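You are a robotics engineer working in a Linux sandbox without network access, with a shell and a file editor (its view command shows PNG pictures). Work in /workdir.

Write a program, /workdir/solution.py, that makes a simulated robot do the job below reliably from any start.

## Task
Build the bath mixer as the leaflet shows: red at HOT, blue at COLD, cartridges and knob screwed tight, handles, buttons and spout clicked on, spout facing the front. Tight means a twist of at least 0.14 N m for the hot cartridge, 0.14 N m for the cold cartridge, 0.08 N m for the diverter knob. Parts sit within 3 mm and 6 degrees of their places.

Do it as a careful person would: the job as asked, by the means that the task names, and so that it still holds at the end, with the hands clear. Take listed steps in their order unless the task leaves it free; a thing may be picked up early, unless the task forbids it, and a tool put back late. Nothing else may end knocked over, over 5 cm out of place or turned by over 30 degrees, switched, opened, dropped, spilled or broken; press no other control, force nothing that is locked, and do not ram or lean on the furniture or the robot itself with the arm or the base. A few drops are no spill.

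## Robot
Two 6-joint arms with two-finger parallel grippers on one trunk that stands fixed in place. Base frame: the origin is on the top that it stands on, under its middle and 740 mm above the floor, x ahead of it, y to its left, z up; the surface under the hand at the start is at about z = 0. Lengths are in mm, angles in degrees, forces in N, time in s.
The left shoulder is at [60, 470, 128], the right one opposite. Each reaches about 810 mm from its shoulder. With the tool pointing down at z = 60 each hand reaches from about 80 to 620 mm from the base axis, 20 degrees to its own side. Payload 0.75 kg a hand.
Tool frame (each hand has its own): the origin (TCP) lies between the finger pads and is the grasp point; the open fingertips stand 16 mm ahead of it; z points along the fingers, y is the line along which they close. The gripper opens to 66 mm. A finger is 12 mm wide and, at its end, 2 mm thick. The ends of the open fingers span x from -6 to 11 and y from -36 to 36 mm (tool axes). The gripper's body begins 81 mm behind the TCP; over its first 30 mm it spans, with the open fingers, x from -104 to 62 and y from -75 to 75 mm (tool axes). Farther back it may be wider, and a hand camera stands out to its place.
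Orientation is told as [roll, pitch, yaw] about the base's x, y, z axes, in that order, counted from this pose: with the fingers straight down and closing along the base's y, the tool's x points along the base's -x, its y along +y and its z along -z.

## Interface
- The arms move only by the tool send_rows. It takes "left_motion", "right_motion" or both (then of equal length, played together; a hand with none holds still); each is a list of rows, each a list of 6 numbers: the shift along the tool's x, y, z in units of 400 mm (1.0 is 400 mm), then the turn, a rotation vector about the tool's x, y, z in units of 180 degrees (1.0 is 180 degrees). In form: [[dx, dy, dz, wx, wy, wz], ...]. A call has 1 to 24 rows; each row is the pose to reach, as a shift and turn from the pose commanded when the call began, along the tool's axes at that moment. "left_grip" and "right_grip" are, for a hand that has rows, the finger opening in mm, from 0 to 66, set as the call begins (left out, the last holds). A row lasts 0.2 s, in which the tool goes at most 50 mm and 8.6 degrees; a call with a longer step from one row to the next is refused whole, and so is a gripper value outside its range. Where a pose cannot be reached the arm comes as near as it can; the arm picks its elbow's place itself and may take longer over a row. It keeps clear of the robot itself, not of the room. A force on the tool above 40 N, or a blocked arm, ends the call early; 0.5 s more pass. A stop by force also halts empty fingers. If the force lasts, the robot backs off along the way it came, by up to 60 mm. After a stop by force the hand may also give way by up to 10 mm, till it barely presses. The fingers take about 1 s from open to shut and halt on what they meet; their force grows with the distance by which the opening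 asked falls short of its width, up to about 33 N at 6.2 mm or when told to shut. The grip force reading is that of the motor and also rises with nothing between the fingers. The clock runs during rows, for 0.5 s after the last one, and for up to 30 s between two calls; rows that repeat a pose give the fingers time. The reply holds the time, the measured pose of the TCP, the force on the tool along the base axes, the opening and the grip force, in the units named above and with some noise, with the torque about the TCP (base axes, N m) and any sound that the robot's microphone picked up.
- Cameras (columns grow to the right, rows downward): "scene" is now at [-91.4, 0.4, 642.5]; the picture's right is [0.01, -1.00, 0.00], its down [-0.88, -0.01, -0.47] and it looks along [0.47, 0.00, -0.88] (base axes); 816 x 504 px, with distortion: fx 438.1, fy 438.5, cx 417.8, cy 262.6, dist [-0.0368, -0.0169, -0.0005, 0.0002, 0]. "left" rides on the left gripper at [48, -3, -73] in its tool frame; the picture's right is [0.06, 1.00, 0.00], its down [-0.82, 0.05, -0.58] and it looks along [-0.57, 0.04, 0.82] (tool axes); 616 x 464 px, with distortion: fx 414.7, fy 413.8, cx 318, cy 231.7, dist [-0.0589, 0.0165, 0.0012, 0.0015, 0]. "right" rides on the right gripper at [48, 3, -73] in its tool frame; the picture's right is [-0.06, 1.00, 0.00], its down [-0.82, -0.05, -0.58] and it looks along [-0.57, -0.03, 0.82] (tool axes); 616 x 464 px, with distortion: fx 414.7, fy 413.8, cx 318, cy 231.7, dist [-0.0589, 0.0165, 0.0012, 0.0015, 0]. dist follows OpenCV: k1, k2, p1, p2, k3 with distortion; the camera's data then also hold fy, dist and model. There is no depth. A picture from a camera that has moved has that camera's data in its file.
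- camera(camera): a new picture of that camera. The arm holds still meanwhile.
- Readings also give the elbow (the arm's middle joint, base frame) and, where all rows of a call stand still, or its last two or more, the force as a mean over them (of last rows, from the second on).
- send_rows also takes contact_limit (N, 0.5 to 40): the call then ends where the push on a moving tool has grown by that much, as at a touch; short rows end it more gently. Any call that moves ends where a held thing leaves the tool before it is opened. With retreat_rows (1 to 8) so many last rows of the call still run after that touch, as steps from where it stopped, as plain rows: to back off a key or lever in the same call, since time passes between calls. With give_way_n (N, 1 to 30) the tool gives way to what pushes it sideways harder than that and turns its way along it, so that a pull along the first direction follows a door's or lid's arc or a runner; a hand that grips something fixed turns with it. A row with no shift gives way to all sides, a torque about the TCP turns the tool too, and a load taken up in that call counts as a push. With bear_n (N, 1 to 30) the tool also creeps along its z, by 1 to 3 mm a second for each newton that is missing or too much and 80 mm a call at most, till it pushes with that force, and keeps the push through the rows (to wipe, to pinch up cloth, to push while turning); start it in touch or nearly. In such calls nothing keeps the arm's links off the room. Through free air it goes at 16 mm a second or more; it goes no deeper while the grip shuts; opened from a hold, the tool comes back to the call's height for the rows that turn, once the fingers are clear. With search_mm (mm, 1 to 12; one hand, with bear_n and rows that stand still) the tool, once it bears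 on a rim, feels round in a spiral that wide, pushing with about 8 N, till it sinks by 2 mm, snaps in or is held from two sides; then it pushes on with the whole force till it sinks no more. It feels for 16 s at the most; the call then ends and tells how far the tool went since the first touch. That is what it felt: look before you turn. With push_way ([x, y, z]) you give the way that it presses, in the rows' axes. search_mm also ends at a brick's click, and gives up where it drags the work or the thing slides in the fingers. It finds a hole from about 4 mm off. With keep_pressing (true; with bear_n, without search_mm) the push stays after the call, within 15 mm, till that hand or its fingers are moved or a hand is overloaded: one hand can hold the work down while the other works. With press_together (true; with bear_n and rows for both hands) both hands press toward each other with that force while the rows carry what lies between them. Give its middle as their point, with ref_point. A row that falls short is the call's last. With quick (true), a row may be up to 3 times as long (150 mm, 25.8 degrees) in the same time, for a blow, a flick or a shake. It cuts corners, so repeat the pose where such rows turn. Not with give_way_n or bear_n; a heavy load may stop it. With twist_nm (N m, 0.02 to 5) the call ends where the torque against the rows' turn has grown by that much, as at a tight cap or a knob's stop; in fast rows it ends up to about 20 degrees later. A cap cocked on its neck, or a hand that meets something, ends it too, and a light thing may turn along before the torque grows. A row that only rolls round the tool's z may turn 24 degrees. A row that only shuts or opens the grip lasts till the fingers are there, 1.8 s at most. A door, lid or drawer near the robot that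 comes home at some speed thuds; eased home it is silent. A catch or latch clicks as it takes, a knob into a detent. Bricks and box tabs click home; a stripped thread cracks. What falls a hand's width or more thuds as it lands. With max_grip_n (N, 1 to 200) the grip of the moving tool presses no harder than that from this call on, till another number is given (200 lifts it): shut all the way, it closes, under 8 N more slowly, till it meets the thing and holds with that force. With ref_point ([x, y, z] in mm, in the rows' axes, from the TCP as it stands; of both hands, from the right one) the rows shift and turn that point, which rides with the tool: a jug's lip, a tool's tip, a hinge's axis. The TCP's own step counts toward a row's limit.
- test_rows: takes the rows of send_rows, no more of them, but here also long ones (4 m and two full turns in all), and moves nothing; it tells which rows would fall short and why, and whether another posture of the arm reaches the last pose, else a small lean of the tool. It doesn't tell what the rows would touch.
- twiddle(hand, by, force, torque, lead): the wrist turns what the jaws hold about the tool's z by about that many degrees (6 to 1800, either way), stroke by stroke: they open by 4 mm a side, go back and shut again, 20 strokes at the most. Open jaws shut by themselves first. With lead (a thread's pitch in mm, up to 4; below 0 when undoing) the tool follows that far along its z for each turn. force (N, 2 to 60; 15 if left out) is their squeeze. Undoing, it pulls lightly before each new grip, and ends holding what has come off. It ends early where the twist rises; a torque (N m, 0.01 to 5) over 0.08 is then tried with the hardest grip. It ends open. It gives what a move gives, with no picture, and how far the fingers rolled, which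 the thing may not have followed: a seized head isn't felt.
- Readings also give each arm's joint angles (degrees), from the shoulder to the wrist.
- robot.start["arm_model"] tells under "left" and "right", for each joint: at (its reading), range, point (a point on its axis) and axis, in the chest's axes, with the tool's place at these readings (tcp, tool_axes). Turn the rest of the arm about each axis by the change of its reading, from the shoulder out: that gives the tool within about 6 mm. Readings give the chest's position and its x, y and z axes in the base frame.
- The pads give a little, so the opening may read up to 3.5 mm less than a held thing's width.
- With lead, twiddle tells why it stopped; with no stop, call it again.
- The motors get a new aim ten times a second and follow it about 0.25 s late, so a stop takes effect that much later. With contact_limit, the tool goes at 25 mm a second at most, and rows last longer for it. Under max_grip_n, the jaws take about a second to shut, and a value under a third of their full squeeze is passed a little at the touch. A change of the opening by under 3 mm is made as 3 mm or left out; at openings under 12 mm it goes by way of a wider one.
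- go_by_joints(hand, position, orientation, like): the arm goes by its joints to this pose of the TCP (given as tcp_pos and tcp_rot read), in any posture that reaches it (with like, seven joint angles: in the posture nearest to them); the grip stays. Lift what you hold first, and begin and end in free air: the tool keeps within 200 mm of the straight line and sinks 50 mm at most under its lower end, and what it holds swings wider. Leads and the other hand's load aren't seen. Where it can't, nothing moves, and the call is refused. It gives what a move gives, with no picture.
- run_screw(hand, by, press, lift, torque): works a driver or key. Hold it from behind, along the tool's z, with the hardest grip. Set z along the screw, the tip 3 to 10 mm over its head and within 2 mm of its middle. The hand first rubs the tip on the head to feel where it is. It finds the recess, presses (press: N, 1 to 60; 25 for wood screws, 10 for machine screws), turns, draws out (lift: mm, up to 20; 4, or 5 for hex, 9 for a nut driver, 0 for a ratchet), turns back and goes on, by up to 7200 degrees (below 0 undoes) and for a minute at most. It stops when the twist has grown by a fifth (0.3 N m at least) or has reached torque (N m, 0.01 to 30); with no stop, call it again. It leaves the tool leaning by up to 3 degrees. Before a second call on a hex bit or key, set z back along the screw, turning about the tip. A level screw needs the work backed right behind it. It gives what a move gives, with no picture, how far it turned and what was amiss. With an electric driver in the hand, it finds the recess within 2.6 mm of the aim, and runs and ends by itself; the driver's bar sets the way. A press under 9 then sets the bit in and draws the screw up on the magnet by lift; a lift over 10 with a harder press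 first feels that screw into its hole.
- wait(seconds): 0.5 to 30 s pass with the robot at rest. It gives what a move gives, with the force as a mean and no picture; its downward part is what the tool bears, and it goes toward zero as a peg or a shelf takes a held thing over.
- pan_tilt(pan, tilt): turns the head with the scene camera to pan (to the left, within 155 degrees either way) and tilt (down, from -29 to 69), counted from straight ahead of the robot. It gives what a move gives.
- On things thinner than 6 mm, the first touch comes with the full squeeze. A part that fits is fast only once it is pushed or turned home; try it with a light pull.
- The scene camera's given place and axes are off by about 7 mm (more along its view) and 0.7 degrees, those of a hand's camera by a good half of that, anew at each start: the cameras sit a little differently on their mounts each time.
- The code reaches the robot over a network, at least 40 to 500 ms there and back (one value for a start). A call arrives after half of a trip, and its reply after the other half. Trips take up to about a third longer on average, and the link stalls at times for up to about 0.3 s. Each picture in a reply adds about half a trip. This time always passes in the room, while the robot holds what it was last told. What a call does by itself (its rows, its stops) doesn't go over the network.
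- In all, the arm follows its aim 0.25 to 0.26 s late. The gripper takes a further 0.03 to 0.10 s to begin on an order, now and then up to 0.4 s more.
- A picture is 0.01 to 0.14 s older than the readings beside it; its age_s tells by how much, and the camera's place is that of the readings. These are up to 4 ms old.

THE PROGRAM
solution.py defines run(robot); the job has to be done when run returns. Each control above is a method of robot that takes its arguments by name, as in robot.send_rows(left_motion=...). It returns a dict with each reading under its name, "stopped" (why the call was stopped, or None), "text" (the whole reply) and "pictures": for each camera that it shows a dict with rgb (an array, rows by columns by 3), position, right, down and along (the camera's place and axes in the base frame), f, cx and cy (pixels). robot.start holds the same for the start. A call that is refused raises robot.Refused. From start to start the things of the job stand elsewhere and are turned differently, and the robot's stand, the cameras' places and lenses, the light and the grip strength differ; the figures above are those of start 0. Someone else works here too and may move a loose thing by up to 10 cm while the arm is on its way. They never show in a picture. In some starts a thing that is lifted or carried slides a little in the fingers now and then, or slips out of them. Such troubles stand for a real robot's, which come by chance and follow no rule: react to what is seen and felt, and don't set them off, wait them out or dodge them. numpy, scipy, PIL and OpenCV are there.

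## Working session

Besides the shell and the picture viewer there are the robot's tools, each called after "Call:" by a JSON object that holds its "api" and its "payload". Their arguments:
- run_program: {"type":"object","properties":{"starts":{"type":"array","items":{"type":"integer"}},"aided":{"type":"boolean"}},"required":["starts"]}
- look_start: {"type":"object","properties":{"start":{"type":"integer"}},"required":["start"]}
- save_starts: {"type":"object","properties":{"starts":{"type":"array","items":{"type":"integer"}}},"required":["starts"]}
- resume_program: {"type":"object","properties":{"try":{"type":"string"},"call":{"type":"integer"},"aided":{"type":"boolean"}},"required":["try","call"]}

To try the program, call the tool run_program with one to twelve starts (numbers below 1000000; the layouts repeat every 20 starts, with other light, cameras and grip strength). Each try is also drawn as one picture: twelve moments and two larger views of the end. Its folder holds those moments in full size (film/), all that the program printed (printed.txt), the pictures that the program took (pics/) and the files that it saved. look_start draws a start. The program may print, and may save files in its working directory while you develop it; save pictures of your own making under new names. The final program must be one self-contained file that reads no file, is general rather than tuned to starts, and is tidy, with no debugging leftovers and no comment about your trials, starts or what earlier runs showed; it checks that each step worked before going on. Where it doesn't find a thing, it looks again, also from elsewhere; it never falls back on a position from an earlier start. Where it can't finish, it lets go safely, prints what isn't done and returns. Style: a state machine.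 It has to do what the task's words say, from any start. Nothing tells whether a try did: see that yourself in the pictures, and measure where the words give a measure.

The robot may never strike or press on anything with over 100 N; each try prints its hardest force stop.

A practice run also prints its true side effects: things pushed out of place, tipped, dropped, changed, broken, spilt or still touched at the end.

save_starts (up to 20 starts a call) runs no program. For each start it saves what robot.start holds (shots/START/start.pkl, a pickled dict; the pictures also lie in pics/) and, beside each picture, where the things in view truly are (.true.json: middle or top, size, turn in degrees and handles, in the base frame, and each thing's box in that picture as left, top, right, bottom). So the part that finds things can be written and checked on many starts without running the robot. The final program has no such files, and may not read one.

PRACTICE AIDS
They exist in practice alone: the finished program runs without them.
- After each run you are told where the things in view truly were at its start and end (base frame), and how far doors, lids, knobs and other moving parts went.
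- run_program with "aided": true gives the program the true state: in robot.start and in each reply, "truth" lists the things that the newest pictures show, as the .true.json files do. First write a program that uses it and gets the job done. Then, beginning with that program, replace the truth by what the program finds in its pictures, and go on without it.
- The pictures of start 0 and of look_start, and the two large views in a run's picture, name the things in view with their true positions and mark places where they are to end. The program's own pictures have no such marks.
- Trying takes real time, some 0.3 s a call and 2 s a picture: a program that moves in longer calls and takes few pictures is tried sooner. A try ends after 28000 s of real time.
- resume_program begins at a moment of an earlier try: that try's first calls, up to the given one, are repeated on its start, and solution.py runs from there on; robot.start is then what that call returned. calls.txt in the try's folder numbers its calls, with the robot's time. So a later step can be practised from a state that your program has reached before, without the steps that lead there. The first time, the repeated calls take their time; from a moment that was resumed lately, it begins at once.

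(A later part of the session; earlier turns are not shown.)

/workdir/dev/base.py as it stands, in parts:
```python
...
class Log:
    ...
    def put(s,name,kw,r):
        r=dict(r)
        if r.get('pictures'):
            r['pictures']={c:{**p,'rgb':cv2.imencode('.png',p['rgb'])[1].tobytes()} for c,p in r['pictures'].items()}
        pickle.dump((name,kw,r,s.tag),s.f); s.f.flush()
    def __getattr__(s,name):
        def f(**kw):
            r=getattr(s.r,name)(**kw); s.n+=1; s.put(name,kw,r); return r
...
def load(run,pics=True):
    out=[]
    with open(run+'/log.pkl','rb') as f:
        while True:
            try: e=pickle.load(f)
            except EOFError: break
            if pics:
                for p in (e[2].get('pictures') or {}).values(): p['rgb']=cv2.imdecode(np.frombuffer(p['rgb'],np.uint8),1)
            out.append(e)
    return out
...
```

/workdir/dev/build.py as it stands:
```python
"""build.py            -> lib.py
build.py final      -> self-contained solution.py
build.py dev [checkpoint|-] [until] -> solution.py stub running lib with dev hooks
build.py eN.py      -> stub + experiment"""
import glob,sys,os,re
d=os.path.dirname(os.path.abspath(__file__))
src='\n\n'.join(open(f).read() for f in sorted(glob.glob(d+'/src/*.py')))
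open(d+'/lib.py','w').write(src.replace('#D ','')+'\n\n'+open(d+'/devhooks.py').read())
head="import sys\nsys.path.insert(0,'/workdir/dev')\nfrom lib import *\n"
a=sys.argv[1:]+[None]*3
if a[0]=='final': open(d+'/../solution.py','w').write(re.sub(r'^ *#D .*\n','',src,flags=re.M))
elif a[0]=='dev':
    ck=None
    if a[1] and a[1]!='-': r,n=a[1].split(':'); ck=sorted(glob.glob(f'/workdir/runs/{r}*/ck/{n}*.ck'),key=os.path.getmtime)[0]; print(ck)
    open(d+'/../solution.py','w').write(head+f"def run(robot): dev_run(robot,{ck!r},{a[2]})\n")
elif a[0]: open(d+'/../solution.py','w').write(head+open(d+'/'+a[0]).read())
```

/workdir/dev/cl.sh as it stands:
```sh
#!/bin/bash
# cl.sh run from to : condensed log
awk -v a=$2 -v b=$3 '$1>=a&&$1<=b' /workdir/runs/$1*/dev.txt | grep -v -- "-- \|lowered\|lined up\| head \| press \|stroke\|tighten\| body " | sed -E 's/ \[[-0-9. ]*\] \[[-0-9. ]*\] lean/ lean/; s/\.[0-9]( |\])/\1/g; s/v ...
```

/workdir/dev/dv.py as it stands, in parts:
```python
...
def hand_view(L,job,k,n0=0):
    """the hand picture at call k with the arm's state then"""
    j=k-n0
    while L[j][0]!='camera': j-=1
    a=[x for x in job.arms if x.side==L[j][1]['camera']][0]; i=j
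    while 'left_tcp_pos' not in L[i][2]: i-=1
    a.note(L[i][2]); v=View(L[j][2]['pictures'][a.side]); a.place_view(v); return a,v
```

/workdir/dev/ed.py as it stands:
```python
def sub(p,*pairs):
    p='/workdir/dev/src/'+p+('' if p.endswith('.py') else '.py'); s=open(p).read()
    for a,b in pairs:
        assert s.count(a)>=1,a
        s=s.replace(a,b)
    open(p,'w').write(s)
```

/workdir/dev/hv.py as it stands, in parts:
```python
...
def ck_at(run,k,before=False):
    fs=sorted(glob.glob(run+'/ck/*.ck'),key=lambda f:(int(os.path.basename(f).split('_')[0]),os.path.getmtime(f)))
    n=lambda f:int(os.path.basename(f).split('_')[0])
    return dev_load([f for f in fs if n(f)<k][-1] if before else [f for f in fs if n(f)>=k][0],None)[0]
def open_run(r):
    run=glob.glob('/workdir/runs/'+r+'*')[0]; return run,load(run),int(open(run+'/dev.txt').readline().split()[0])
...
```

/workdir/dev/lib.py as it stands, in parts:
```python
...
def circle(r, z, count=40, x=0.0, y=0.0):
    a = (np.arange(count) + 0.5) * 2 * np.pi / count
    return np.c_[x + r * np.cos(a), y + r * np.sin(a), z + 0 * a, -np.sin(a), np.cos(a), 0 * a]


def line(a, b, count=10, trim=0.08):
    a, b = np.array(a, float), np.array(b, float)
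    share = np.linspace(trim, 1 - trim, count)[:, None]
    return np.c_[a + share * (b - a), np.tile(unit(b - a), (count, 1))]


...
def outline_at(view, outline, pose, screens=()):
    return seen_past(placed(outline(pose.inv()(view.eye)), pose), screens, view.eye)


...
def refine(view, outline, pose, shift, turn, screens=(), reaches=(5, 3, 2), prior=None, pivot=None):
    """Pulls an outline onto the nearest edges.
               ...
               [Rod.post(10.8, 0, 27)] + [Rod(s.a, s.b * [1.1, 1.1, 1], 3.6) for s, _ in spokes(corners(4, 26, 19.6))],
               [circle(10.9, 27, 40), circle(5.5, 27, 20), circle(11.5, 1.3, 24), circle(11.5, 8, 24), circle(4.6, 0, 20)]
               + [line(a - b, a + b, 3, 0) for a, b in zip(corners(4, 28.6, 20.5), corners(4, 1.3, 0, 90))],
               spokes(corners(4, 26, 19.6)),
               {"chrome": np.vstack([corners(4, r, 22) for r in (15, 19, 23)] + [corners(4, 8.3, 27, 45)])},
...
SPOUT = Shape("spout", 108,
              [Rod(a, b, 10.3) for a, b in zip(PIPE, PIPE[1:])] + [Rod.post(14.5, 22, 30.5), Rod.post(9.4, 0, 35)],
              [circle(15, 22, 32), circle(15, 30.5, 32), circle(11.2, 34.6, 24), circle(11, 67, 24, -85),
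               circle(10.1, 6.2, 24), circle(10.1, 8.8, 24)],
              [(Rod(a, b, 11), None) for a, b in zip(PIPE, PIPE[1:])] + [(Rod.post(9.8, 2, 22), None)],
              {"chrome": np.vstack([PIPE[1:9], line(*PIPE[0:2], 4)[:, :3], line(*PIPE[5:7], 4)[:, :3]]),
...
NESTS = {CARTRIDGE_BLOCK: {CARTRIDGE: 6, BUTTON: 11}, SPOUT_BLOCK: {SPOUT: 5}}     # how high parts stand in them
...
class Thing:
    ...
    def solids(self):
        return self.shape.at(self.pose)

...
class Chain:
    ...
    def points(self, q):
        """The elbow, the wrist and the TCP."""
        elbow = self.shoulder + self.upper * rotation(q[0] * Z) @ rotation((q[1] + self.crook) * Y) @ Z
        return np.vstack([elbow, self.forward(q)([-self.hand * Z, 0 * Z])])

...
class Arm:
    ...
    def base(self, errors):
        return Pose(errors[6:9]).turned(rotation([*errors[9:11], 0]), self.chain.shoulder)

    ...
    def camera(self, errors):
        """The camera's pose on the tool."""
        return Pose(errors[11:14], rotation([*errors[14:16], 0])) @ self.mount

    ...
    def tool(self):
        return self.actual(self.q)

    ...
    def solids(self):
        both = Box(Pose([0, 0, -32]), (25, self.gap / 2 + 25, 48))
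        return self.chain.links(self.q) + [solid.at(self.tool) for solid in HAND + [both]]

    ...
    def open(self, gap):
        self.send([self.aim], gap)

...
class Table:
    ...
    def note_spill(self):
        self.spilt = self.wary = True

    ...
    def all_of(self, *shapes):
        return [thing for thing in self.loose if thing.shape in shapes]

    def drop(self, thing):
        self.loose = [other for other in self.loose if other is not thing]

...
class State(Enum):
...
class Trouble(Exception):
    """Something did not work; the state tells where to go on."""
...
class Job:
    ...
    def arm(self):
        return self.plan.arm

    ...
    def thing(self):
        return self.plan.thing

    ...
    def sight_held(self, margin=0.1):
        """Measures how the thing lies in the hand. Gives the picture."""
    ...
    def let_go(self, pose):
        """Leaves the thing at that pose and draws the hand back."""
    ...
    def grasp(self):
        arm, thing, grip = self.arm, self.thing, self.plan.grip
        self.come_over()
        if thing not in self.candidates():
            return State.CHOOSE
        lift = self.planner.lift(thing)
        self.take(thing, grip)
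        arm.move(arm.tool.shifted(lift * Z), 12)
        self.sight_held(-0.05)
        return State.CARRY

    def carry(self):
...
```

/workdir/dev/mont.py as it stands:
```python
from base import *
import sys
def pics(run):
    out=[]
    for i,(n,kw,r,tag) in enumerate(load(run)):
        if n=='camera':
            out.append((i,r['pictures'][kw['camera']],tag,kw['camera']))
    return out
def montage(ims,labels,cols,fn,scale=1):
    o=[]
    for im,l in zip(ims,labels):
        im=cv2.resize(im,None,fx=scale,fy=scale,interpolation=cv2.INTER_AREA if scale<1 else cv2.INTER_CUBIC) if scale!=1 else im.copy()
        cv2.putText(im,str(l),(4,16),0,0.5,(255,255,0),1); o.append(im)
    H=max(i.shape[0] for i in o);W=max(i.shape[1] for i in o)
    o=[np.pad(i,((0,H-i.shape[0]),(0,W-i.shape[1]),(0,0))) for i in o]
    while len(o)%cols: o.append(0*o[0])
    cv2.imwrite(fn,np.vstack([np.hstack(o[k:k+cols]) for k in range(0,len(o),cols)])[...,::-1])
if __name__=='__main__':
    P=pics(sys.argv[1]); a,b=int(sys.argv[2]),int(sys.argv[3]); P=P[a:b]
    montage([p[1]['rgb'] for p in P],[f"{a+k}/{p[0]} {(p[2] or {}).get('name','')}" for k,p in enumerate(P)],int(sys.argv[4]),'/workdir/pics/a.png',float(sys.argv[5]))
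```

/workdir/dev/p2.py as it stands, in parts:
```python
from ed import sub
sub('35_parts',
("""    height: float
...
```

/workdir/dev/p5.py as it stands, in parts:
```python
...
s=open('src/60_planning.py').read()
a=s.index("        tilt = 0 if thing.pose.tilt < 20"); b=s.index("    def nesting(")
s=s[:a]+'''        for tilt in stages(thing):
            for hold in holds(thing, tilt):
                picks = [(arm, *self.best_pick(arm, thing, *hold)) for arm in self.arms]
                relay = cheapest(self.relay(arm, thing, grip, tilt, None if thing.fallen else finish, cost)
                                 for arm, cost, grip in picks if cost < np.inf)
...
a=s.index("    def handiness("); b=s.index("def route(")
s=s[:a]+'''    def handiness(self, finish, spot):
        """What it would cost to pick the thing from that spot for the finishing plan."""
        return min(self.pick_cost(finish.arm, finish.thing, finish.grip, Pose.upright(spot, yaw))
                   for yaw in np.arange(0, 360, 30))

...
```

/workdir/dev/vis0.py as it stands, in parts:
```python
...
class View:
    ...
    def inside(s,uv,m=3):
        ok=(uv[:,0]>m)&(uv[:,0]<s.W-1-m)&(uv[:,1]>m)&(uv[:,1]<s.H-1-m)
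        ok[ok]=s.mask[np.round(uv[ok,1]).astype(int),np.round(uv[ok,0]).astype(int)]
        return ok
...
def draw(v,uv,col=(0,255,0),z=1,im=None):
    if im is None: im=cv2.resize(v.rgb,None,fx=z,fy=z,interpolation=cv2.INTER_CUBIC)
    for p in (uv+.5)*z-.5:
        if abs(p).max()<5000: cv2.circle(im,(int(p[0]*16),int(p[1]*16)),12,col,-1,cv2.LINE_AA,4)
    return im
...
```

Call:
{"api": "run_program", "payload": {"starts": [71,72]}}

```text
start 71: the program ran to its end; ended at 1417 s after 898 calls; force stops 0; side effects: none; picture: runs/040_start71/film.png
truly, at the start (base frame, mm): valve seat middle [381.0, 367.0, 6.0], turned -34.0 degrees; valve shroud middle [275.0, 249.0, 14.0], turned -118.0 degrees; valve seat middle [190.0, -87.0, 6.0], turned 152.0 degrees; valve shroud middle [515.0, -68.0, 14.0], turned -165.0 degrees; spout collar middle [196.0, -142.0, 6.0], turned 118.0 degrees; hot cartridge middle [420.0, 265.0, 35.0], turned -60.0 degrees; hot cross handle middle [197.0, 240.0, 14.0], turned 96.0 degrees; hot index button middle [472.0, 174.0, 20.0], turned -60.0 degrees; cold cartridge middle [447.0, 217.0, 35.0], turned -60.0 degrees; cold cross handle middle [315.0, 134.0, 14.0], turned -94.0 degrees; cold index button middle [495.0, 135.0, 20.0], turned -60.0 degrees; bath spout middle [480.0, -428.0, 62.0], turned -90.0 degrees; diverter knob middle [364.0, -429.0, 15.0], turned -71.0 degrees; bath mixer body middle [370.0, -150.0, 42.0], turned -90.0 degrees; cartridge block middle [457.0, 200.0, 9.0], turned -60.0 degrees; spout block middle [482.0, -428.0, 36.0], turned -90.0 degrees
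truly, at the end (base frame, mm): valve shroud middle [357.0, -60.0, 92.0], turned 81.0 degrees; valve shroud middle [358.0, -239.0, 92.0], turned -145.0 degrees; spout collar middle [358.0, -151.0, 84.0], turned 98.0 degrees; hot cross handle middle [358.0, -60.0, 122.0], turned -89.0 degrees; hot index button middle [358.0, -60.0, 137.0], turned 120.0 degrees; cold cross handle middle [358.0, -240.0, 122.0], turned -179.0 degrees; cold index button middle [358.0, -240.0, 137.0], turned -60.0 degrees; bath spout middle [316.0, -151.0, 123.0], turned -89.0 degrees; diverter knob middle [413.0, -150.0, 85.0], turned 57.0 degrees; spout block middle [481.0, -428.0, 36.0], turned -90.0 degrees
hot valve seat: mounted
cold valve seat: mounted
hot cartridge: mounted
cold cartridge: mounted
hot shroud: mounted
cold shroud: mounted
diverter knob: mounted
hot handle: the part is not as it was seen
hot handle: mounted
cold handle: mounted
hot button: mounted
cold button: mounted
collar: mounted
spout: the block is not where it was
spout: mounted
The mixer is built.

start 72: the program ran to its end; ended at 1293 s after 632 calls; force stops 0; side effects: none; picture: runs/040_start72/film.png
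truly, at the start (base frame, mm): valve seat middle [129.0, 184.0, 6.0], turned -86.0 degrees; valve shroud middle [272.0, 388.0, 14.0], turned 173.0 degrees; valve seat middle [499.0, 115.0, 6.0], turned -178.0 degrees; valve shroud middle [456.0, 171.0, 14.0], turned 164.0 degrees; spout collar middle [142.0, -194.0, 6.0], turned -121.0 degrees; hot cartridge middle [364.0, 318.0, 35.0], turned -100.0 degrees; hot cross handle middle [174.0, 336.0, 14.0], turned -54.0 degrees; hot index button middle [345.0, 214.0, 20.0], turned -100.0 degrees; cold cartridge middle [354.0, 264.0, 35.0], turned -100.0 degrees; cold cross handle middle [199.0, 138.0, 14.0], turned -99.0 degrees; cold index button middle [337.0, 170.0, 20.0], turned -100.0 degrees; bath spout middle [412.0, -338.0, 62.0], turned -126.0 degrees; diverter knob middle [132.0, -337.0, 15.0], turned 4.0 degrees; bath mixer body middle [370.0, -50.0, 42.0], turned -90.0 degrees; cartridge block middle [351.0, 244.0, 9.0], turned -100.0 degrees; spout block middle [414.0, -339.0, 36.0], turned -126.0 degrees
truly, at the end (base frame, mm): valve shroud middle [272.0, 388.0, 14.0], turned 173.0 degrees; valve seat middle [358.0, -139.0, 59.0], turned 136.0 degrees; valve shroud middle [456.0, 171.0, 14.0], turned 164.0 degrees; spout collar middle [142.0, -194.0, 6.0], turned -121.0 degrees; hot cartridge middle [358.0, 40.0, 95.0], turned -140.0 degrees; hot cross handle middle [174.0, 336.0, 14.0], turned -54.0 degrees; hot index button middle [353.0, 234.0, 20.0], turned -101.0 degrees; cold cartridge middle [171.0, 653.0, 29.0], turned -31.0 degrees; cold cross handle middle [199.0, 138.0, 14.0], turned -99.0 degrees; cold index button middle [344.0, 190.0, 20.0], turned -101.0 degrees; bath spout middle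 [412.0, -338.0, 62.0], turned -126.0 degrees; diverter knob middle [132.0, -337.0, 15.0], turned 4.0 degrees
hot valve seat: mounted
cold valve seat: mounted
hot cartridge: mounted
cold cartridge: the part slipped out of the hand
cold cartridge: the part is not in sight
cold cartridge: the part is not in sight
cold cartridge: the part is not in sight
cold cartridge: the part is not in sight
cold cartridge: the part is not in sight
cold cartridge: the part is not in sight
cold cartridge: the part is not in sight
cold cartridge: the part is not in sight
cold cartridge: the part is not in sight
cold cartridge: the part is not in sight
Not done: cold cartridge, hot shroud, cold shroud, diverter knob, hot handle, cold handle, hot button, cold button, collar, spout
```

```bash
cd /workdir/runs/040_start72; ls; ls pics | head -80 | tr '\n' ' '; head -5 calls.txt; grep -n pan_tilt calls.txt | head -8
```

```text
calls.txt
film
film.png
pics
printed.txt
solution.py
000_left.json 000_left.png 000_right.json 000_right.png 000_scene.json 000_scene.png 009_scene.json 009_scene.png 013_left.json 013_left.png 016_left.json 016_left.png 023_right.json 023_right.png 026_right.json 026_right.png 031_scene.json 031_scene.png 040_left.json 040_left.png 044_left.json 044_left.png 051_left.json 051_left.png 057_left.json 057_left.png 067_left.json 067_left.png 072_left.json 072_left.png 078_left.json 078_left.png 081_left.json 081_left.png 089_left.json 089_left.png 093_left.json 093_left.png 118_right.json 118_right.png 120_right.json 120_right.png 127_right.json 127_right.png 131_right.json 131_right.png 142_right.json 142_right.png 147_right.json 147_right.png 154_left.json 154_left.png 156_left.json 156_left.png 165_left.json 165_left.png 169_left.json 169_left.png 176_left.json 176_left.png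 231_left.json 231_left.png 237_left.json 237_left.png 239_left.json 239_left.png 250_scene.json 250_scene.png 252_scene.json 252_scene.png 254_scene.json 254_scene.png 256_scene.json 256_scene.png 258_scene.json 258_scene.png 260_scene.json 260_scene.png 262_scene.json 262_scene.png 1 5.6 s send_rows
2 8.2 s send_rows
3 9.4 s send_rows
4 14.8 s send_rows
5 18.1 s send_rows
6:6 19.3 s pan_tilt
22:22 62.5 s pan_tilt
213:213 358.0 s pan_tilt
215:215 362.9 s pan_tilt
217:217 367.0 s pan_tilt
219:219 371.3 s pan_tilt
221:221 376.1 s pan_tilt
223:223 380.9 s pan_tilt
```

View /workdir/runs/040_start72/film.png

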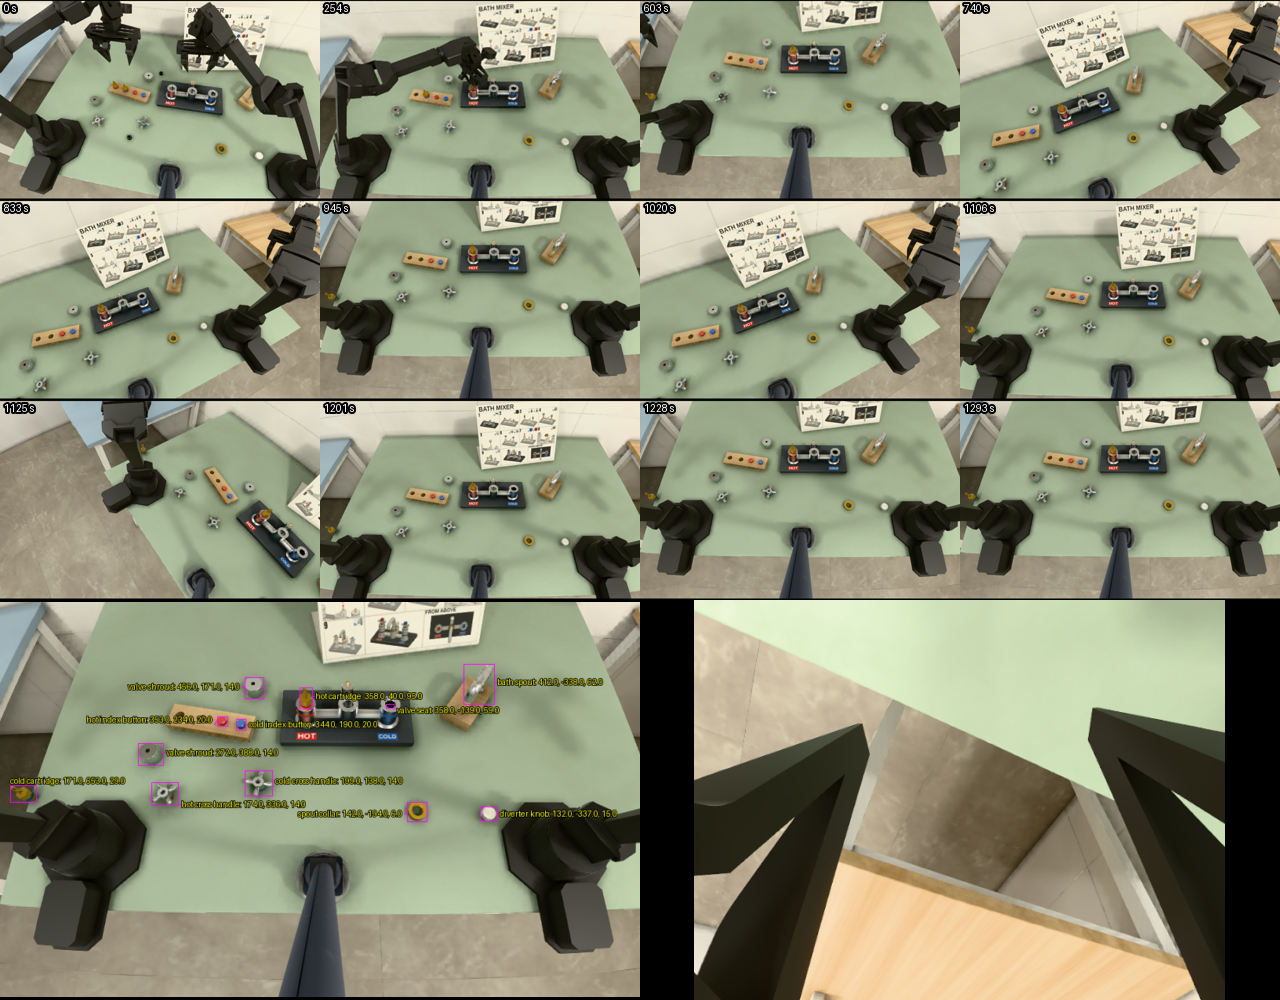

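```bash
cd /workdir/dev; sed -n 195,213p ../runs/040_start72/calls.txt | tr '\n' ';'; python3 - <<'E'
import cv2,numpy as np
from mont import montage
fs=['237_left','239_left','250_scene','258_scene']
ims=[cv2.imread('/workdir/runs/040_start72/pics/%s.png'%f)[...,::-1] for f in fs]
ims=[np.ascontiguousarray(i[:464,:616]) for i in ims]
montage(ims,fs,2,'/workdir/pics/a.png',1)
E
```

```text
195 329.3 s send_rows;196 330.3 s send_rows;197 330.4 s camera;198 332.8 s send_rows;199 336.4 s send_rows;200 337.6 s send_rows;201 338.4 s send_rows;202 338.5 s camera;203 341.2 s send_rows;204 341.3 s camera;205 343.1 s send_rows;206 344.1 s send_rows;207 345.3 s send_rows;208 346.5 s send_rows;209 348.4 s send_rows;210 349.6 s send_rows;211 355.1 s send_rows;212 356.9 s send_rows;213 358.0 s pan_tilt;
```

View /workdir/pics/a.png

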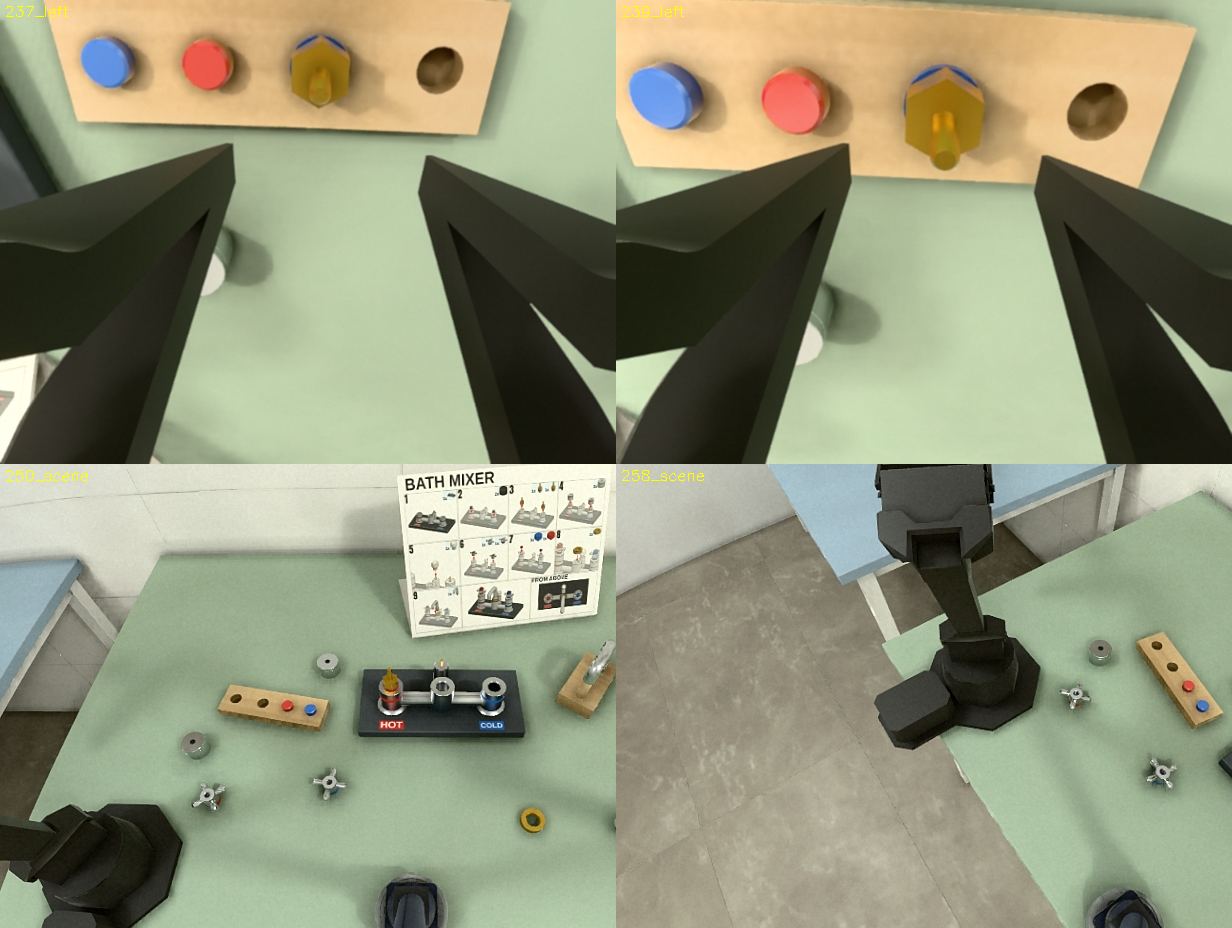

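```bash
cd /workdir/dev; for f in ../runs/0{24,28,32,35}*/dev.txt; do awk -v f=$(basename $(dirname $f)) '/ -- /{s=$0} /slipped/{print f, s, "|", $1}' $f; done; cat > /workdir/solution.py <<'E'
def run(robot):
    print({k:v for k,v in robot.start.items() if k.startswith('left')}, robot.start['text'][-200:])
    robot.camera(camera='left')
E
```

```text
028_start42 658 -- CARRY collar t 1019.6 | 660
032_start49 377 -- CARRY diverter knob t 687.5 | 380
035_start62 408 -- CARRY cold shroud t 667.5 | 410
035_start62 781 -- GRASP collar t 1261.3 | 789
035_start67 188 -- TIGHTEN hot cartridge t 369.1 | 233
035_start67 740 -- CARRY collar t 1273.8 | 742
035_start67 789 -- CARRY spout t 1368.7 | 791
```

Call:
{"api": "resume_program", "payload": {"try": "040_start72", "call": 210}}

```text
start 72: the program ran to its end; ended at 350 s after 1 calls; force stops 0; side effects: wj cold valve is still touched; picture: runs/041_start72/film.png
truly, at the start (base frame, mm): valve seat middle [129.0, 184.0, 6.0], turned -86.0 degrees; valve shroud middle [272.0, 388.0, 14.0], turned 173.0 degrees; valve seat middle [499.0, 115.0, 6.0], turned -178.0 degrees; valve shroud middle [456.0, 171.0, 14.0], turned 164.0 degrees; spout collar middle [142.0, -194.0, 6.0], turned -121.0 degrees; hot cartridge middle [364.0, 318.0, 35.0], turned -100.0 degrees; hot cross handle middle [174.0, 336.0, 14.0], turned -54.0 degrees; hot index button middle [345.0, 214.0, 20.0], turned -100.0 degrees; cold cartridge middle [354.0, 264.0, 35.0], turned -100.0 degrees; cold cross handle middle [199.0, 138.0, 14.0], turned -99.0 degrees; cold index button middle [337.0, 170.0, 20.0], turned -100.0 degrees; bath spout middle [412.0, -338.0, 62.0], turned -126.0 degrees; diverter knob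 middle [132.0, -337.0, 15.0], turned 4.0 degrees; bath mixer body middle [370.0, -50.0, 42.0], turned -90.0 degrees; cartridge block middle [351.0, 244.0, 9.0], turned -100.0 degrees; spout block middle [414.0, -339.0, 36.0], turned -126.0 degrees
truly, at the end (base frame, mm): valve shroud middle [272.0, 388.0, 14.0], turned 173.0 degrees; valve seat middle [358.0, -139.0, 59.0], turned 136.0 degrees; valve shroud middle [456.0, 171.0, 14.0], turned 164.0 degrees; spout collar middle [142.0, -194.0, 6.0], turned -121.0 degrees; hot cartridge middle [358.0, 40.0, 95.0], turned -140.0 degrees; hot cross handle middle [174.0, 336.0, 14.0], turned -54.0 degrees; hot index button middle [345.0, 215.0, 20.0], turned -100.0 degrees; cold cartridge middle [354.0, 264.0, 35.0], turned -101.0 degrees; cold cross handle middle [199.0, 138.0, 14.0], turned -99.0 degrees; cold index button middle [337.0, 171.0, 20.0], turned -100.0 degrees; bath spout middle [412.0, -338.0, 62.0], turned -126.0 degrees; diverter knob middle [132.0, -337.0, 15.0], turned 4.0 degrees; cartridge block middle [350.0, 244.0, 9.0], turned -100.0 degrees; bath mixer body middle [370.0, -50.0, 42.0], turned -90.0 degrees
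{'left_tcp_pos': [355.0, 262.9, 67.4], 'left_tcp_rot': [1.1, -2.2, -8.9], 'left_wrist_force': [3.4, -1.6, 2.0], 'left_mean force': [3.13, -1.86, 1.5], 'left_moment': [0.16, 0.32, 0.01], 'left_finger_gap': 6.7, 'left_gripper_force': 33.6, 'left_joint angles': [36.2, 7.1, 0.0, 113.2, -2.4, 58.3, 28.5], 'left_elbow': [137.9, 412.9, 417.9], "left joints allow a turn about the tool's z of": [200.0, -140.0]} , 424.9]
left joints allow a turn about the tool's z of: [200.0, -140.0]
chest position: [-0.0, -0.1, 128.0]
chest axes: [[1.0, 0.0, 0.0], [0.0, 1.0, 0.0], [0.0, 0.0, 1.0]]
head pan, tilt: [0.0, 58.0]
```

```bash
cd /workdir/dev; export OMP_NUM_THREADS=1; cat > p1.py <<'E'
from ed import sub
sub('70_job',('''            self.held, self.table.carried = None, []
            self.table.note_spill()
''','''            if self.arm.gap > 2 and not over_place:
                # It has fallen only a little way, and the jaws have shut on a thinner part of it.
                self.let_go(self.arm.tool @ self.held)
                self.table.drop(self.thing)
            self.held, self.table.carried = None, []
            self.table.note_spill()
'''))
sub('50_table',('''        levels = np.where((points[:, 0] > -60) & (points[:, 0] < 720) & (np.abs(points[:, 1]) < 600), 0.0, np.nan)
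''','''        inside = np.abs(points[:, :2] - [330, 0]) < [390, 680 if self.spilt else 600]
        levels = np.where(inside.all(1), 0.0, np.nan)
'''))
E
PYTHONPATH=. python3 p1.py; python3 build.py; for r in 035_start60 035_start66 035_start68 035_start69 035_start74 028_start40; do awk -v r=$r '/ -- /{s=$3; p=$4} p=="spout"&&s=="GRASP"&&/ held /{print r,$0}' ../runs/$r/dev.txt; done; grep -h "held" ../runs/035_*/dev.txt | awk '{gsub(/[\[\]]/,""); if ($5>3||$5<-3) print}' | awk '$9>$10+0.1' | head -20
```

```text
035_start60 723 held [-1.1 -0.4 0.1] [0.1 0.1 -0.2] 0.42 0.29 0.10 0.00 21.3
035_start66 733 held [-0.3 -0.1 -0.9] [-0.0 0.8 0.5] 0.43 0.26 0.09 0.00 21.1
035_start68 746 held [-2.9 0.2 0.4] [-0.0 -0.8 -0.1] 0.31 0.11 0.07 0.00 21.1
035_start69 795 held [-1.0 0.0 0.4] [-0.1 -1.1 0.1] 0.38 0.33 0.06 0.00 21.1
035_start74 769 held [-1.8 -2.6 0.4] [0.1 0.9 -0.4] 0.29 0.12 0.07 0.00 21.2
028_start40 658 held [0.9 0.1 -0.2] [0.0 -0.2 0.5] 0.42 0.38 0.06 0.00 21.1
311 held 4.0 0.5 8.4 -0.2 4.1 0.1 0.41 0.10 0.38 0.00 40.5
311 held -3.5 -0.3 3.6 -0.1 -3.2 0.0 0.81 0.41 0.77 0.00 40.5
113 held -3.9 -0.2 4.9 -0.1 -7.4 -0.0 0.63 0.52 0.00 0.00 17.9
111 held 1.3 1.2 9.0 0.2 -18.4 0.3 0.45 0.31 0.45 0.00 18.2
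221 held 1.2 0.1 3.9 -0.1 2.6 0.1 0.88 0.26 0.88 -0.36 23.0
421 reply t 689.5 11.2 13.3 9.3 25.9 the right tool went since the first touch: 1.9, 1.9, -7.0 | stopped in row 3 (right hand): it sank and bears again, or is held from two sides; the commanded pose is now t
734 held -0.7 0.0 -4.1 0.1 -0.1 -0.2 0.90 0.04 0.90 0.00 37.0
```

```bash
cd /workdir/dev; export OMP_NUM_THREADS=1; cat > t46.py <<'E'
from hv import *
ims=[]
for r,k in (('035_start60',723),('035_start66',733),('035_start68',746),('035_start74',769),('035_start69',795),('028_start40',658)):
    run,L,n0=open_run(r); job=ck_at(run,k); a,v=hand_view(L,job,k,n0); t=job.thing
    sc=[b.solids[0] for b in job.table.all_of(*NESTS)]
    f=[refine(v,SPOUT.outline,p,1.5,1,sc,(4,3,2)) for p in (t.pose,a.tool@job.held)]
    print(r,[(round(x.support,2),x.count) for x in f])
    im=draw(v,outline_at(v,SPOUT.outline,f[0].pose,sc),(255,0,0)); ims.append(draw(v,outline_at(v,SPOUT.outline,f[1].pose,sc),im=im))
montage(ims[:4],list('abcd'),2,'/workdir/pics/a.png',1)
E
python3 t46.py
```

```text
035_start60 [(0.14, 112), (0.55, 51)]
035_start66 [(0.2, 98), (0.52, 52)]
035_start68 [(0.1, 83), (0.31, 54)]
035_start74 [(0.08, 84), (0.33, 51)]
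035_start69 [(0.14, 104), (0.48, 50)]
028_start40 [(0.11, 115), (0.5, 52)]
```

View /workdir/pics/a.png

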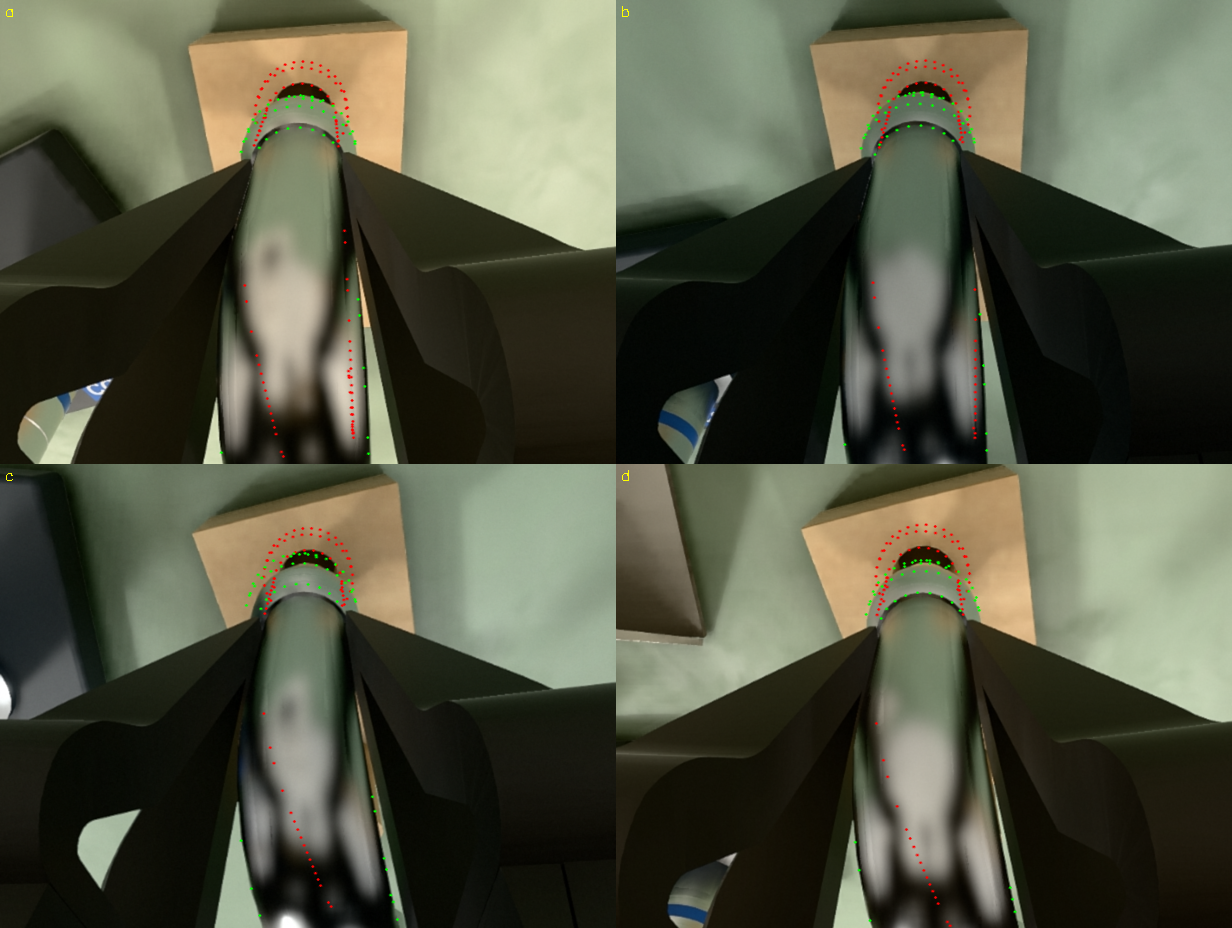

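```bash
cd /workdir/dev; export OMP_NUM_THREADS=1; cat > p1.py <<'E'
from ed import sub
sub('70_job',('''        self.sight_held(-0.05)
        return State.CARRY
''','''        view = self.sight_held(-0.05)
        if thing.shape is SPOUT:
            # If it falls back, the jaws shut on its pipe again and feel nothing amiss.
            left, held = (refine(view, SPOUT.outline, pose, 1.5, 1, reaches=(4, 3, 2)).support
                          for pose in (thing.pose, arm.tool @ self.held))
            if left > max(held + 0.1, 0.3):
                self.let_go(thing.pose)
                raise Trouble("the part did not come along", State.CHOOSE)
        return State.CARRY
'''))
sub('35_parts',('''circle(11.5, 8, 24), circle(4.6, 0, 20)]
               + [line(''','''circle(11.5, 8, 24),
                circle(4.6, 0, 20)]
               + [line('''))
E
PYTHONPATH=. python3 p1.py; python3 - <<'E'
import re
p='/workdir/dev/base.py'; s=open(p).read()
s=s.replace("""        pickle.dump((name,kw,r,s.tag),s.f); s.f.flush()
""","""        pickle.dump((name,kw,r,s.tag),s.f); s.f.flush()
        if s.f.tell()>30e6: s.k=s.__dict__.get('k',0)+1; s.f=open('log%02d.pkl'%s.k,'wb')
""")
s=s.replace("""    with open(run+'/log.pkl','rb') as f:
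        while True:""","""    import glob
    for f in [open(p,'rb') for p in sorted(glob.glob(run+'/log*.pkl'))]:
        while True:""")
open(p,'w').write(s)
E
python3 build.py dev 039_start2:365_CHOOSE
```

```text
/workdir/runs/039_start2/ck/365_CHOOSE.ck
```

Call:
{"api": "resume_program", "payload": {"try": "039_start2", "call": 365}}

```text
start 2: the program ran to its end; ended at 2793 s after 1173 calls; force stops 1, the hardest at 40 N; side effects: none; picture: runs/042_start2/film.png
truly, at the start (base frame, mm): valve seat middle [124.0, 332.0, 6.0], turned -25.0 degrees; valve shroud middle [289.0, 281.0, 14.0], turned -143.0 degrees; valve seat middle [374.0, 395.0, 6.0], turned 118.0 degrees; valve shroud middle [520.0, 197.0, 14.0], turned -69.0 degrees; spout collar middle [228.0, -285.0, 6.0], turned 66.0 degrees; hot cartridge middle [406.0, 298.0, 35.0], turned -80.0 degrees; hot cross handle middle [270.0, 364.0, 14.0], turned 23.0 degrees; hot index button middle [424.0, 195.0, 20.0], turned -80.0 degrees; cold cartridge middle [416.0, 244.0, 35.0], turned -80.0 degrees; cold cross handle middle [145.0, 209.0, 14.0], turned 94.0 degrees; cold index button middle [432.0, 151.0, 20.0], turned -80.0 degrees; bath spout middle [352.0, -316.0, 62.0], turned -118.0 degrees; diverter knob middle [145.0, -319.0, 15.0], turned -131.0 degrees; bath mixer body middle [370.0, -50.0, 42.0], turned -90.0 degrees; cartridge block middle [419.0, 224.0, 9.0], turned -80.0 degrees; spout block middle [354.0, -317.0, 36.0], turned -118.0 degrees
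truly, at the end (base frame, mm): 
hot cartridge: the part had to be drawn clear
hot cartridge: the part is not as it was seen
hot cartridge: mounted
cold cartridge: the part slipped out of the hand
cold cartridge: mounted
hot shroud: the part stopped 13 mm short
hot shroud: the place is out of reach in this grip
hot shroud: the part is 1 mm aside, 21 mm high, 0 degrees askew
hot shroud: the part stopped 19 mm short
hot shroud: the part stopped 19 mm short
hot shroud: the part stopped 19 mm short
hot shroud: the part stopped 19 mm short
hot shroud: the part stopped 19 mm short
hot shroud: the part stopped 19 mm short
hot shroud: the part stopped 19 mm short
hot shroud: the part stopped 19 mm short
hot shroud: the part stopped 19 mm short
hot shroud: the part stopped 19 mm short
hot shroud: the part stopped 19 mm short
hot shroud: the part stopped 19 mm short
hot shroud: the part stopped 19 mm short
hot shroud: the part stopped 19 mm short
hot shroud: the part stopped 19 mm short
hot shroud: the part stopped 19 mm short
hot shroud: the part stopped 19 mm short
hot shroud: the part stopped 19 mm short
hot shroud: the part stopped 19 mm short
hot shroud: the part stopped 19 mm short
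hot shroud: the part stopped 19 mm short
hot shroud: the part stopped 19 mm short
hot shroud: the part stopped 19 mm short
hot shroud: the part stopped 19 mm short
hot shroud: the part stopped 19 mm short
hot shroud: the part stopped 19 mm short
hot shroud: the part stopped 20 mm short
hot shroud: the part stopped 27 mm short
hot shroud: the part stopped 23 mm short
hot shroud: the part stopped 19 mm short
hot shroud: the part stopped 20 mm short
hot shroud: the part stopped 19 mm short
hot shroud: the part stopped 19 mm short
hot shroud: the part stopped 19 mm short
hot shroud: the part stopped 19 mm short
hot shroud: the part stopped 19 mm short
hot shroud: the part stopped 19 mm short
hot shroud: the part stopped 19 mm short
Not done: hot shroud, cold shroud, diverter knob, hot handle, cold handle, hot button, cold button, collar, spout
```

```bash
cd /workdir/dev; k=$(grep "cold cartridge: mounted" /workdir/runs/042_start2/dev.txt | cut -d' ' -f1); ./cl.sh 042_start2 365 $((k+75)) 200 | sed -E 's/blo[0-9]+\([^)]*\) //g; s/(but|spo|col|kno)[0-9]+\([^)]*\) //g' | grep -v "held\|at grasp" | uniq -f1 | head -100
```

```text
366 plan left None 9 [263 237 14] [263 192 14] lean 95 tilt 95 95.0
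372 seen [-0 1 0] 3 0.77 0.70 0.58
372 lies 95 1.62 2:0.62 95:1.48 96:1.57
373 plan left None 10 [262 239 15] [262 194 15] lean 95 tilt 95 95.7
375 seen [0 0 -0] -0.29 0.80 0.78 0.61
387 PRINT hot cartridge: had to be drawn clear
389 plan left None 12 [263 194 15] [146 258 1] lean 60 tilt 96 8.0
393 seen [13 13 1] -12 0.27 0.07 0.00
393 lies 96 0.34 1:0.46 96:0.33 95:0.43
393 table [369 -47 0] shr69(337,204) shr58(263,25) han47(251,289) han32(273,-1
393 PRINT hot cartridge: is not as it was seen
397 table [369 -47 0] shr69(337,204) shr58(263,25) han47(251,289) car32(182,17
399 plan left None 11 [261 216 14] [150 260 0] lean 55 tilt 95 0.00
403 seen [-0 1 0] 0.81 0.68 0.14 0.55
403 lies 95 0.97 0:0.63 97:0.70 97:0.96
405 plan left None 10 [260 217 15] [150 260 0] lean 55 tilt 95 0.00
408 seen [-1 1 -0] -0.47 0.87 0.87 0.58
416 grip 26 33.4
436 plan left hot cartridge 1.47 [150 260 -0] [356 42 72] lean 0.00 tilt 0.00 0.00
441 seen [0 -1 0] -5 0.81 0.81 0.25
441 lies 0.08 1.74 0:1.75 96:0.38 95:0.40
443 plan left hot cartridge 1.40 [150 258 0] [356 42 72] lean 0.00 tilt 0.00 0.00
445 seen [-0 0 0] -0.11 0.77 0.77 0.33
449 grip 22 33.0
464 inserted [0 -0 -0] 
517 check [-0 0 0] -18 0.82 0.82 0.48 True
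517 PRINT hot cartridge: mounted
517 plan left None 12 [182 171 14] [134 214 14] lean 90 tilt 95 95.0
522 seen [-1 -0 0] 1.83 0.69 0.69 -0.71
522 lies 95 1.53 1:0.57 97:0.94 97:1.43
522 plan left None 12 [181 171 15] [134 214 15] lean 90 tilt 95 95.9
524 seen [-0 0 1] -0.08 0.71 0.71 -0.70
528 grip 26 32.9
545 plan left None 3 [133 214 15] [110 200 0] lean 50 tilt 95 0.00
550 seen [-0 -0 0] -0.40 0.72 0.63 -0.62
550 lies 95 1.50 1:0.54 95:1.34 96:1.48
550 plan left None 3 [133 213 15] [110 200 0] lean 50 tilt 95 0.00
552 seen [0 0 -0] -0.38 0.83 0.83 -0.34
557 grip 26 33.2
562 PRINT cold cartridge: slipped out of the hand
567 table [369 -47 0] shr69(337,204) shr58(263,25) han47(251,289) han62(157,103,T180) car56(70,15
567 plan right None 11 [70 159 14] [115 24 14] lean 85 tilt 95 95.3
571 seen [0 -0 -0] -3 0.76 0.76 -0.55
571 lies 95 1.66 1:0.69 95:1.27 97:1.66
571 plan right None 11 [70 158 13] [115 24 15] lean 85 tilt 95 95.9
573 seen [0 -0 0] -1.71 0.80 0.80 -0.47
580 grip 26 33.5
597 plan right None 3 [116 24 15] [130 0 0] lean 50 tilt 95 0.00
600 seen [-0 0 -0] -1.01 0.80 0.78 -0.61
600 lies 95 1.72 1:0.37 95:1.63 96:1.75
600 plan right None 3 [116 24 14] [130 0 0] lean 50 tilt 95 0.00
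603 seen [1 -0 -0] -0.65 0.78 0.59 -0.36
611 grip 26 33.2
627 plan right cold cartridge 0.97 [129 0 -0] [357 -137 72] lean 0.00 tilt 0.00 0.00
632 seen [-1 2 -1] 0.66 0.87 0.87 -0.24
632 lies 0.23 1.85 0:1.87 95:0.37 97:0.37
632 plan right cold cartridge 0.97 [127 2 -1] [357 -137 72] lean 0.00 tilt 0.00 0.00
634 seen [-0 -0 0] -0.49 0.86 0.86 -0.26
638 grip 22 33.3
651 inserted [-0 -0 -0] 
692 check [-0 0 -0] -15 0.79 0.79 -0.26 True
692 PRINT cold cartridge: mounted
692 plan left hot shroud 0.56 [336 204 0] [356 41 79] lean 0.00 tilt 0.07 0.00
699 seen [-0 0 1] -0.07 0.74 0.60 0.00
699 lies 0.58 1.34 1:1.31 90:0.52 180:1.39
699 plan left hot shroud 0.56 [336 204 1] [356 41 79] lean 0.00 tilt 0.00 0.00
701 seen [-0 -0 0] 1.22 0.71 0.50 0.00
705 grip 41 33.0
720 inserted [-0 -0 18] 
722 reply t 1270 [-1 3 2] 41 stops so far: 1, the hardest at 40 N | stopped in row 2 (left hand): the force on the tool changed by as much as was asked; the commanded pose now li
726 inserted [0 -4 13] 
728 PRINT hot shroud: stopped 13 mm short
731 PRINT hot shroud: the place is out of reach in this grip
731 plan left hot shroud 2.07 [336 204 2] [355 42 79] lean 15 tilt 0.00 0.00
746 inserted [1 0 0] 
750 check [1 0 20] -0.01 0.62 0.43 0.00 False
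750 PRINT hot shroud: is 1 mm aside, 21 mm high, 0 degrees askew
750 plan left hot shroud 0.55 [356 42 98] [355 42 79] lean 0.00 tilt 0.42 0.00
754 seen [-0 -0 0] -0.46 0.63 0.45 0.00
754 lies 0.51 1.08 1:0.83 91:0.80 180:0.61
754 plan left hot shroud 0.56 [356 42 99] [355 42 79] lean 0.00 tilt 0.00 0.00
756 seen [0 -0 -0] 0.00 0.61 0.33 0.00
761 grip 41 33.1
```

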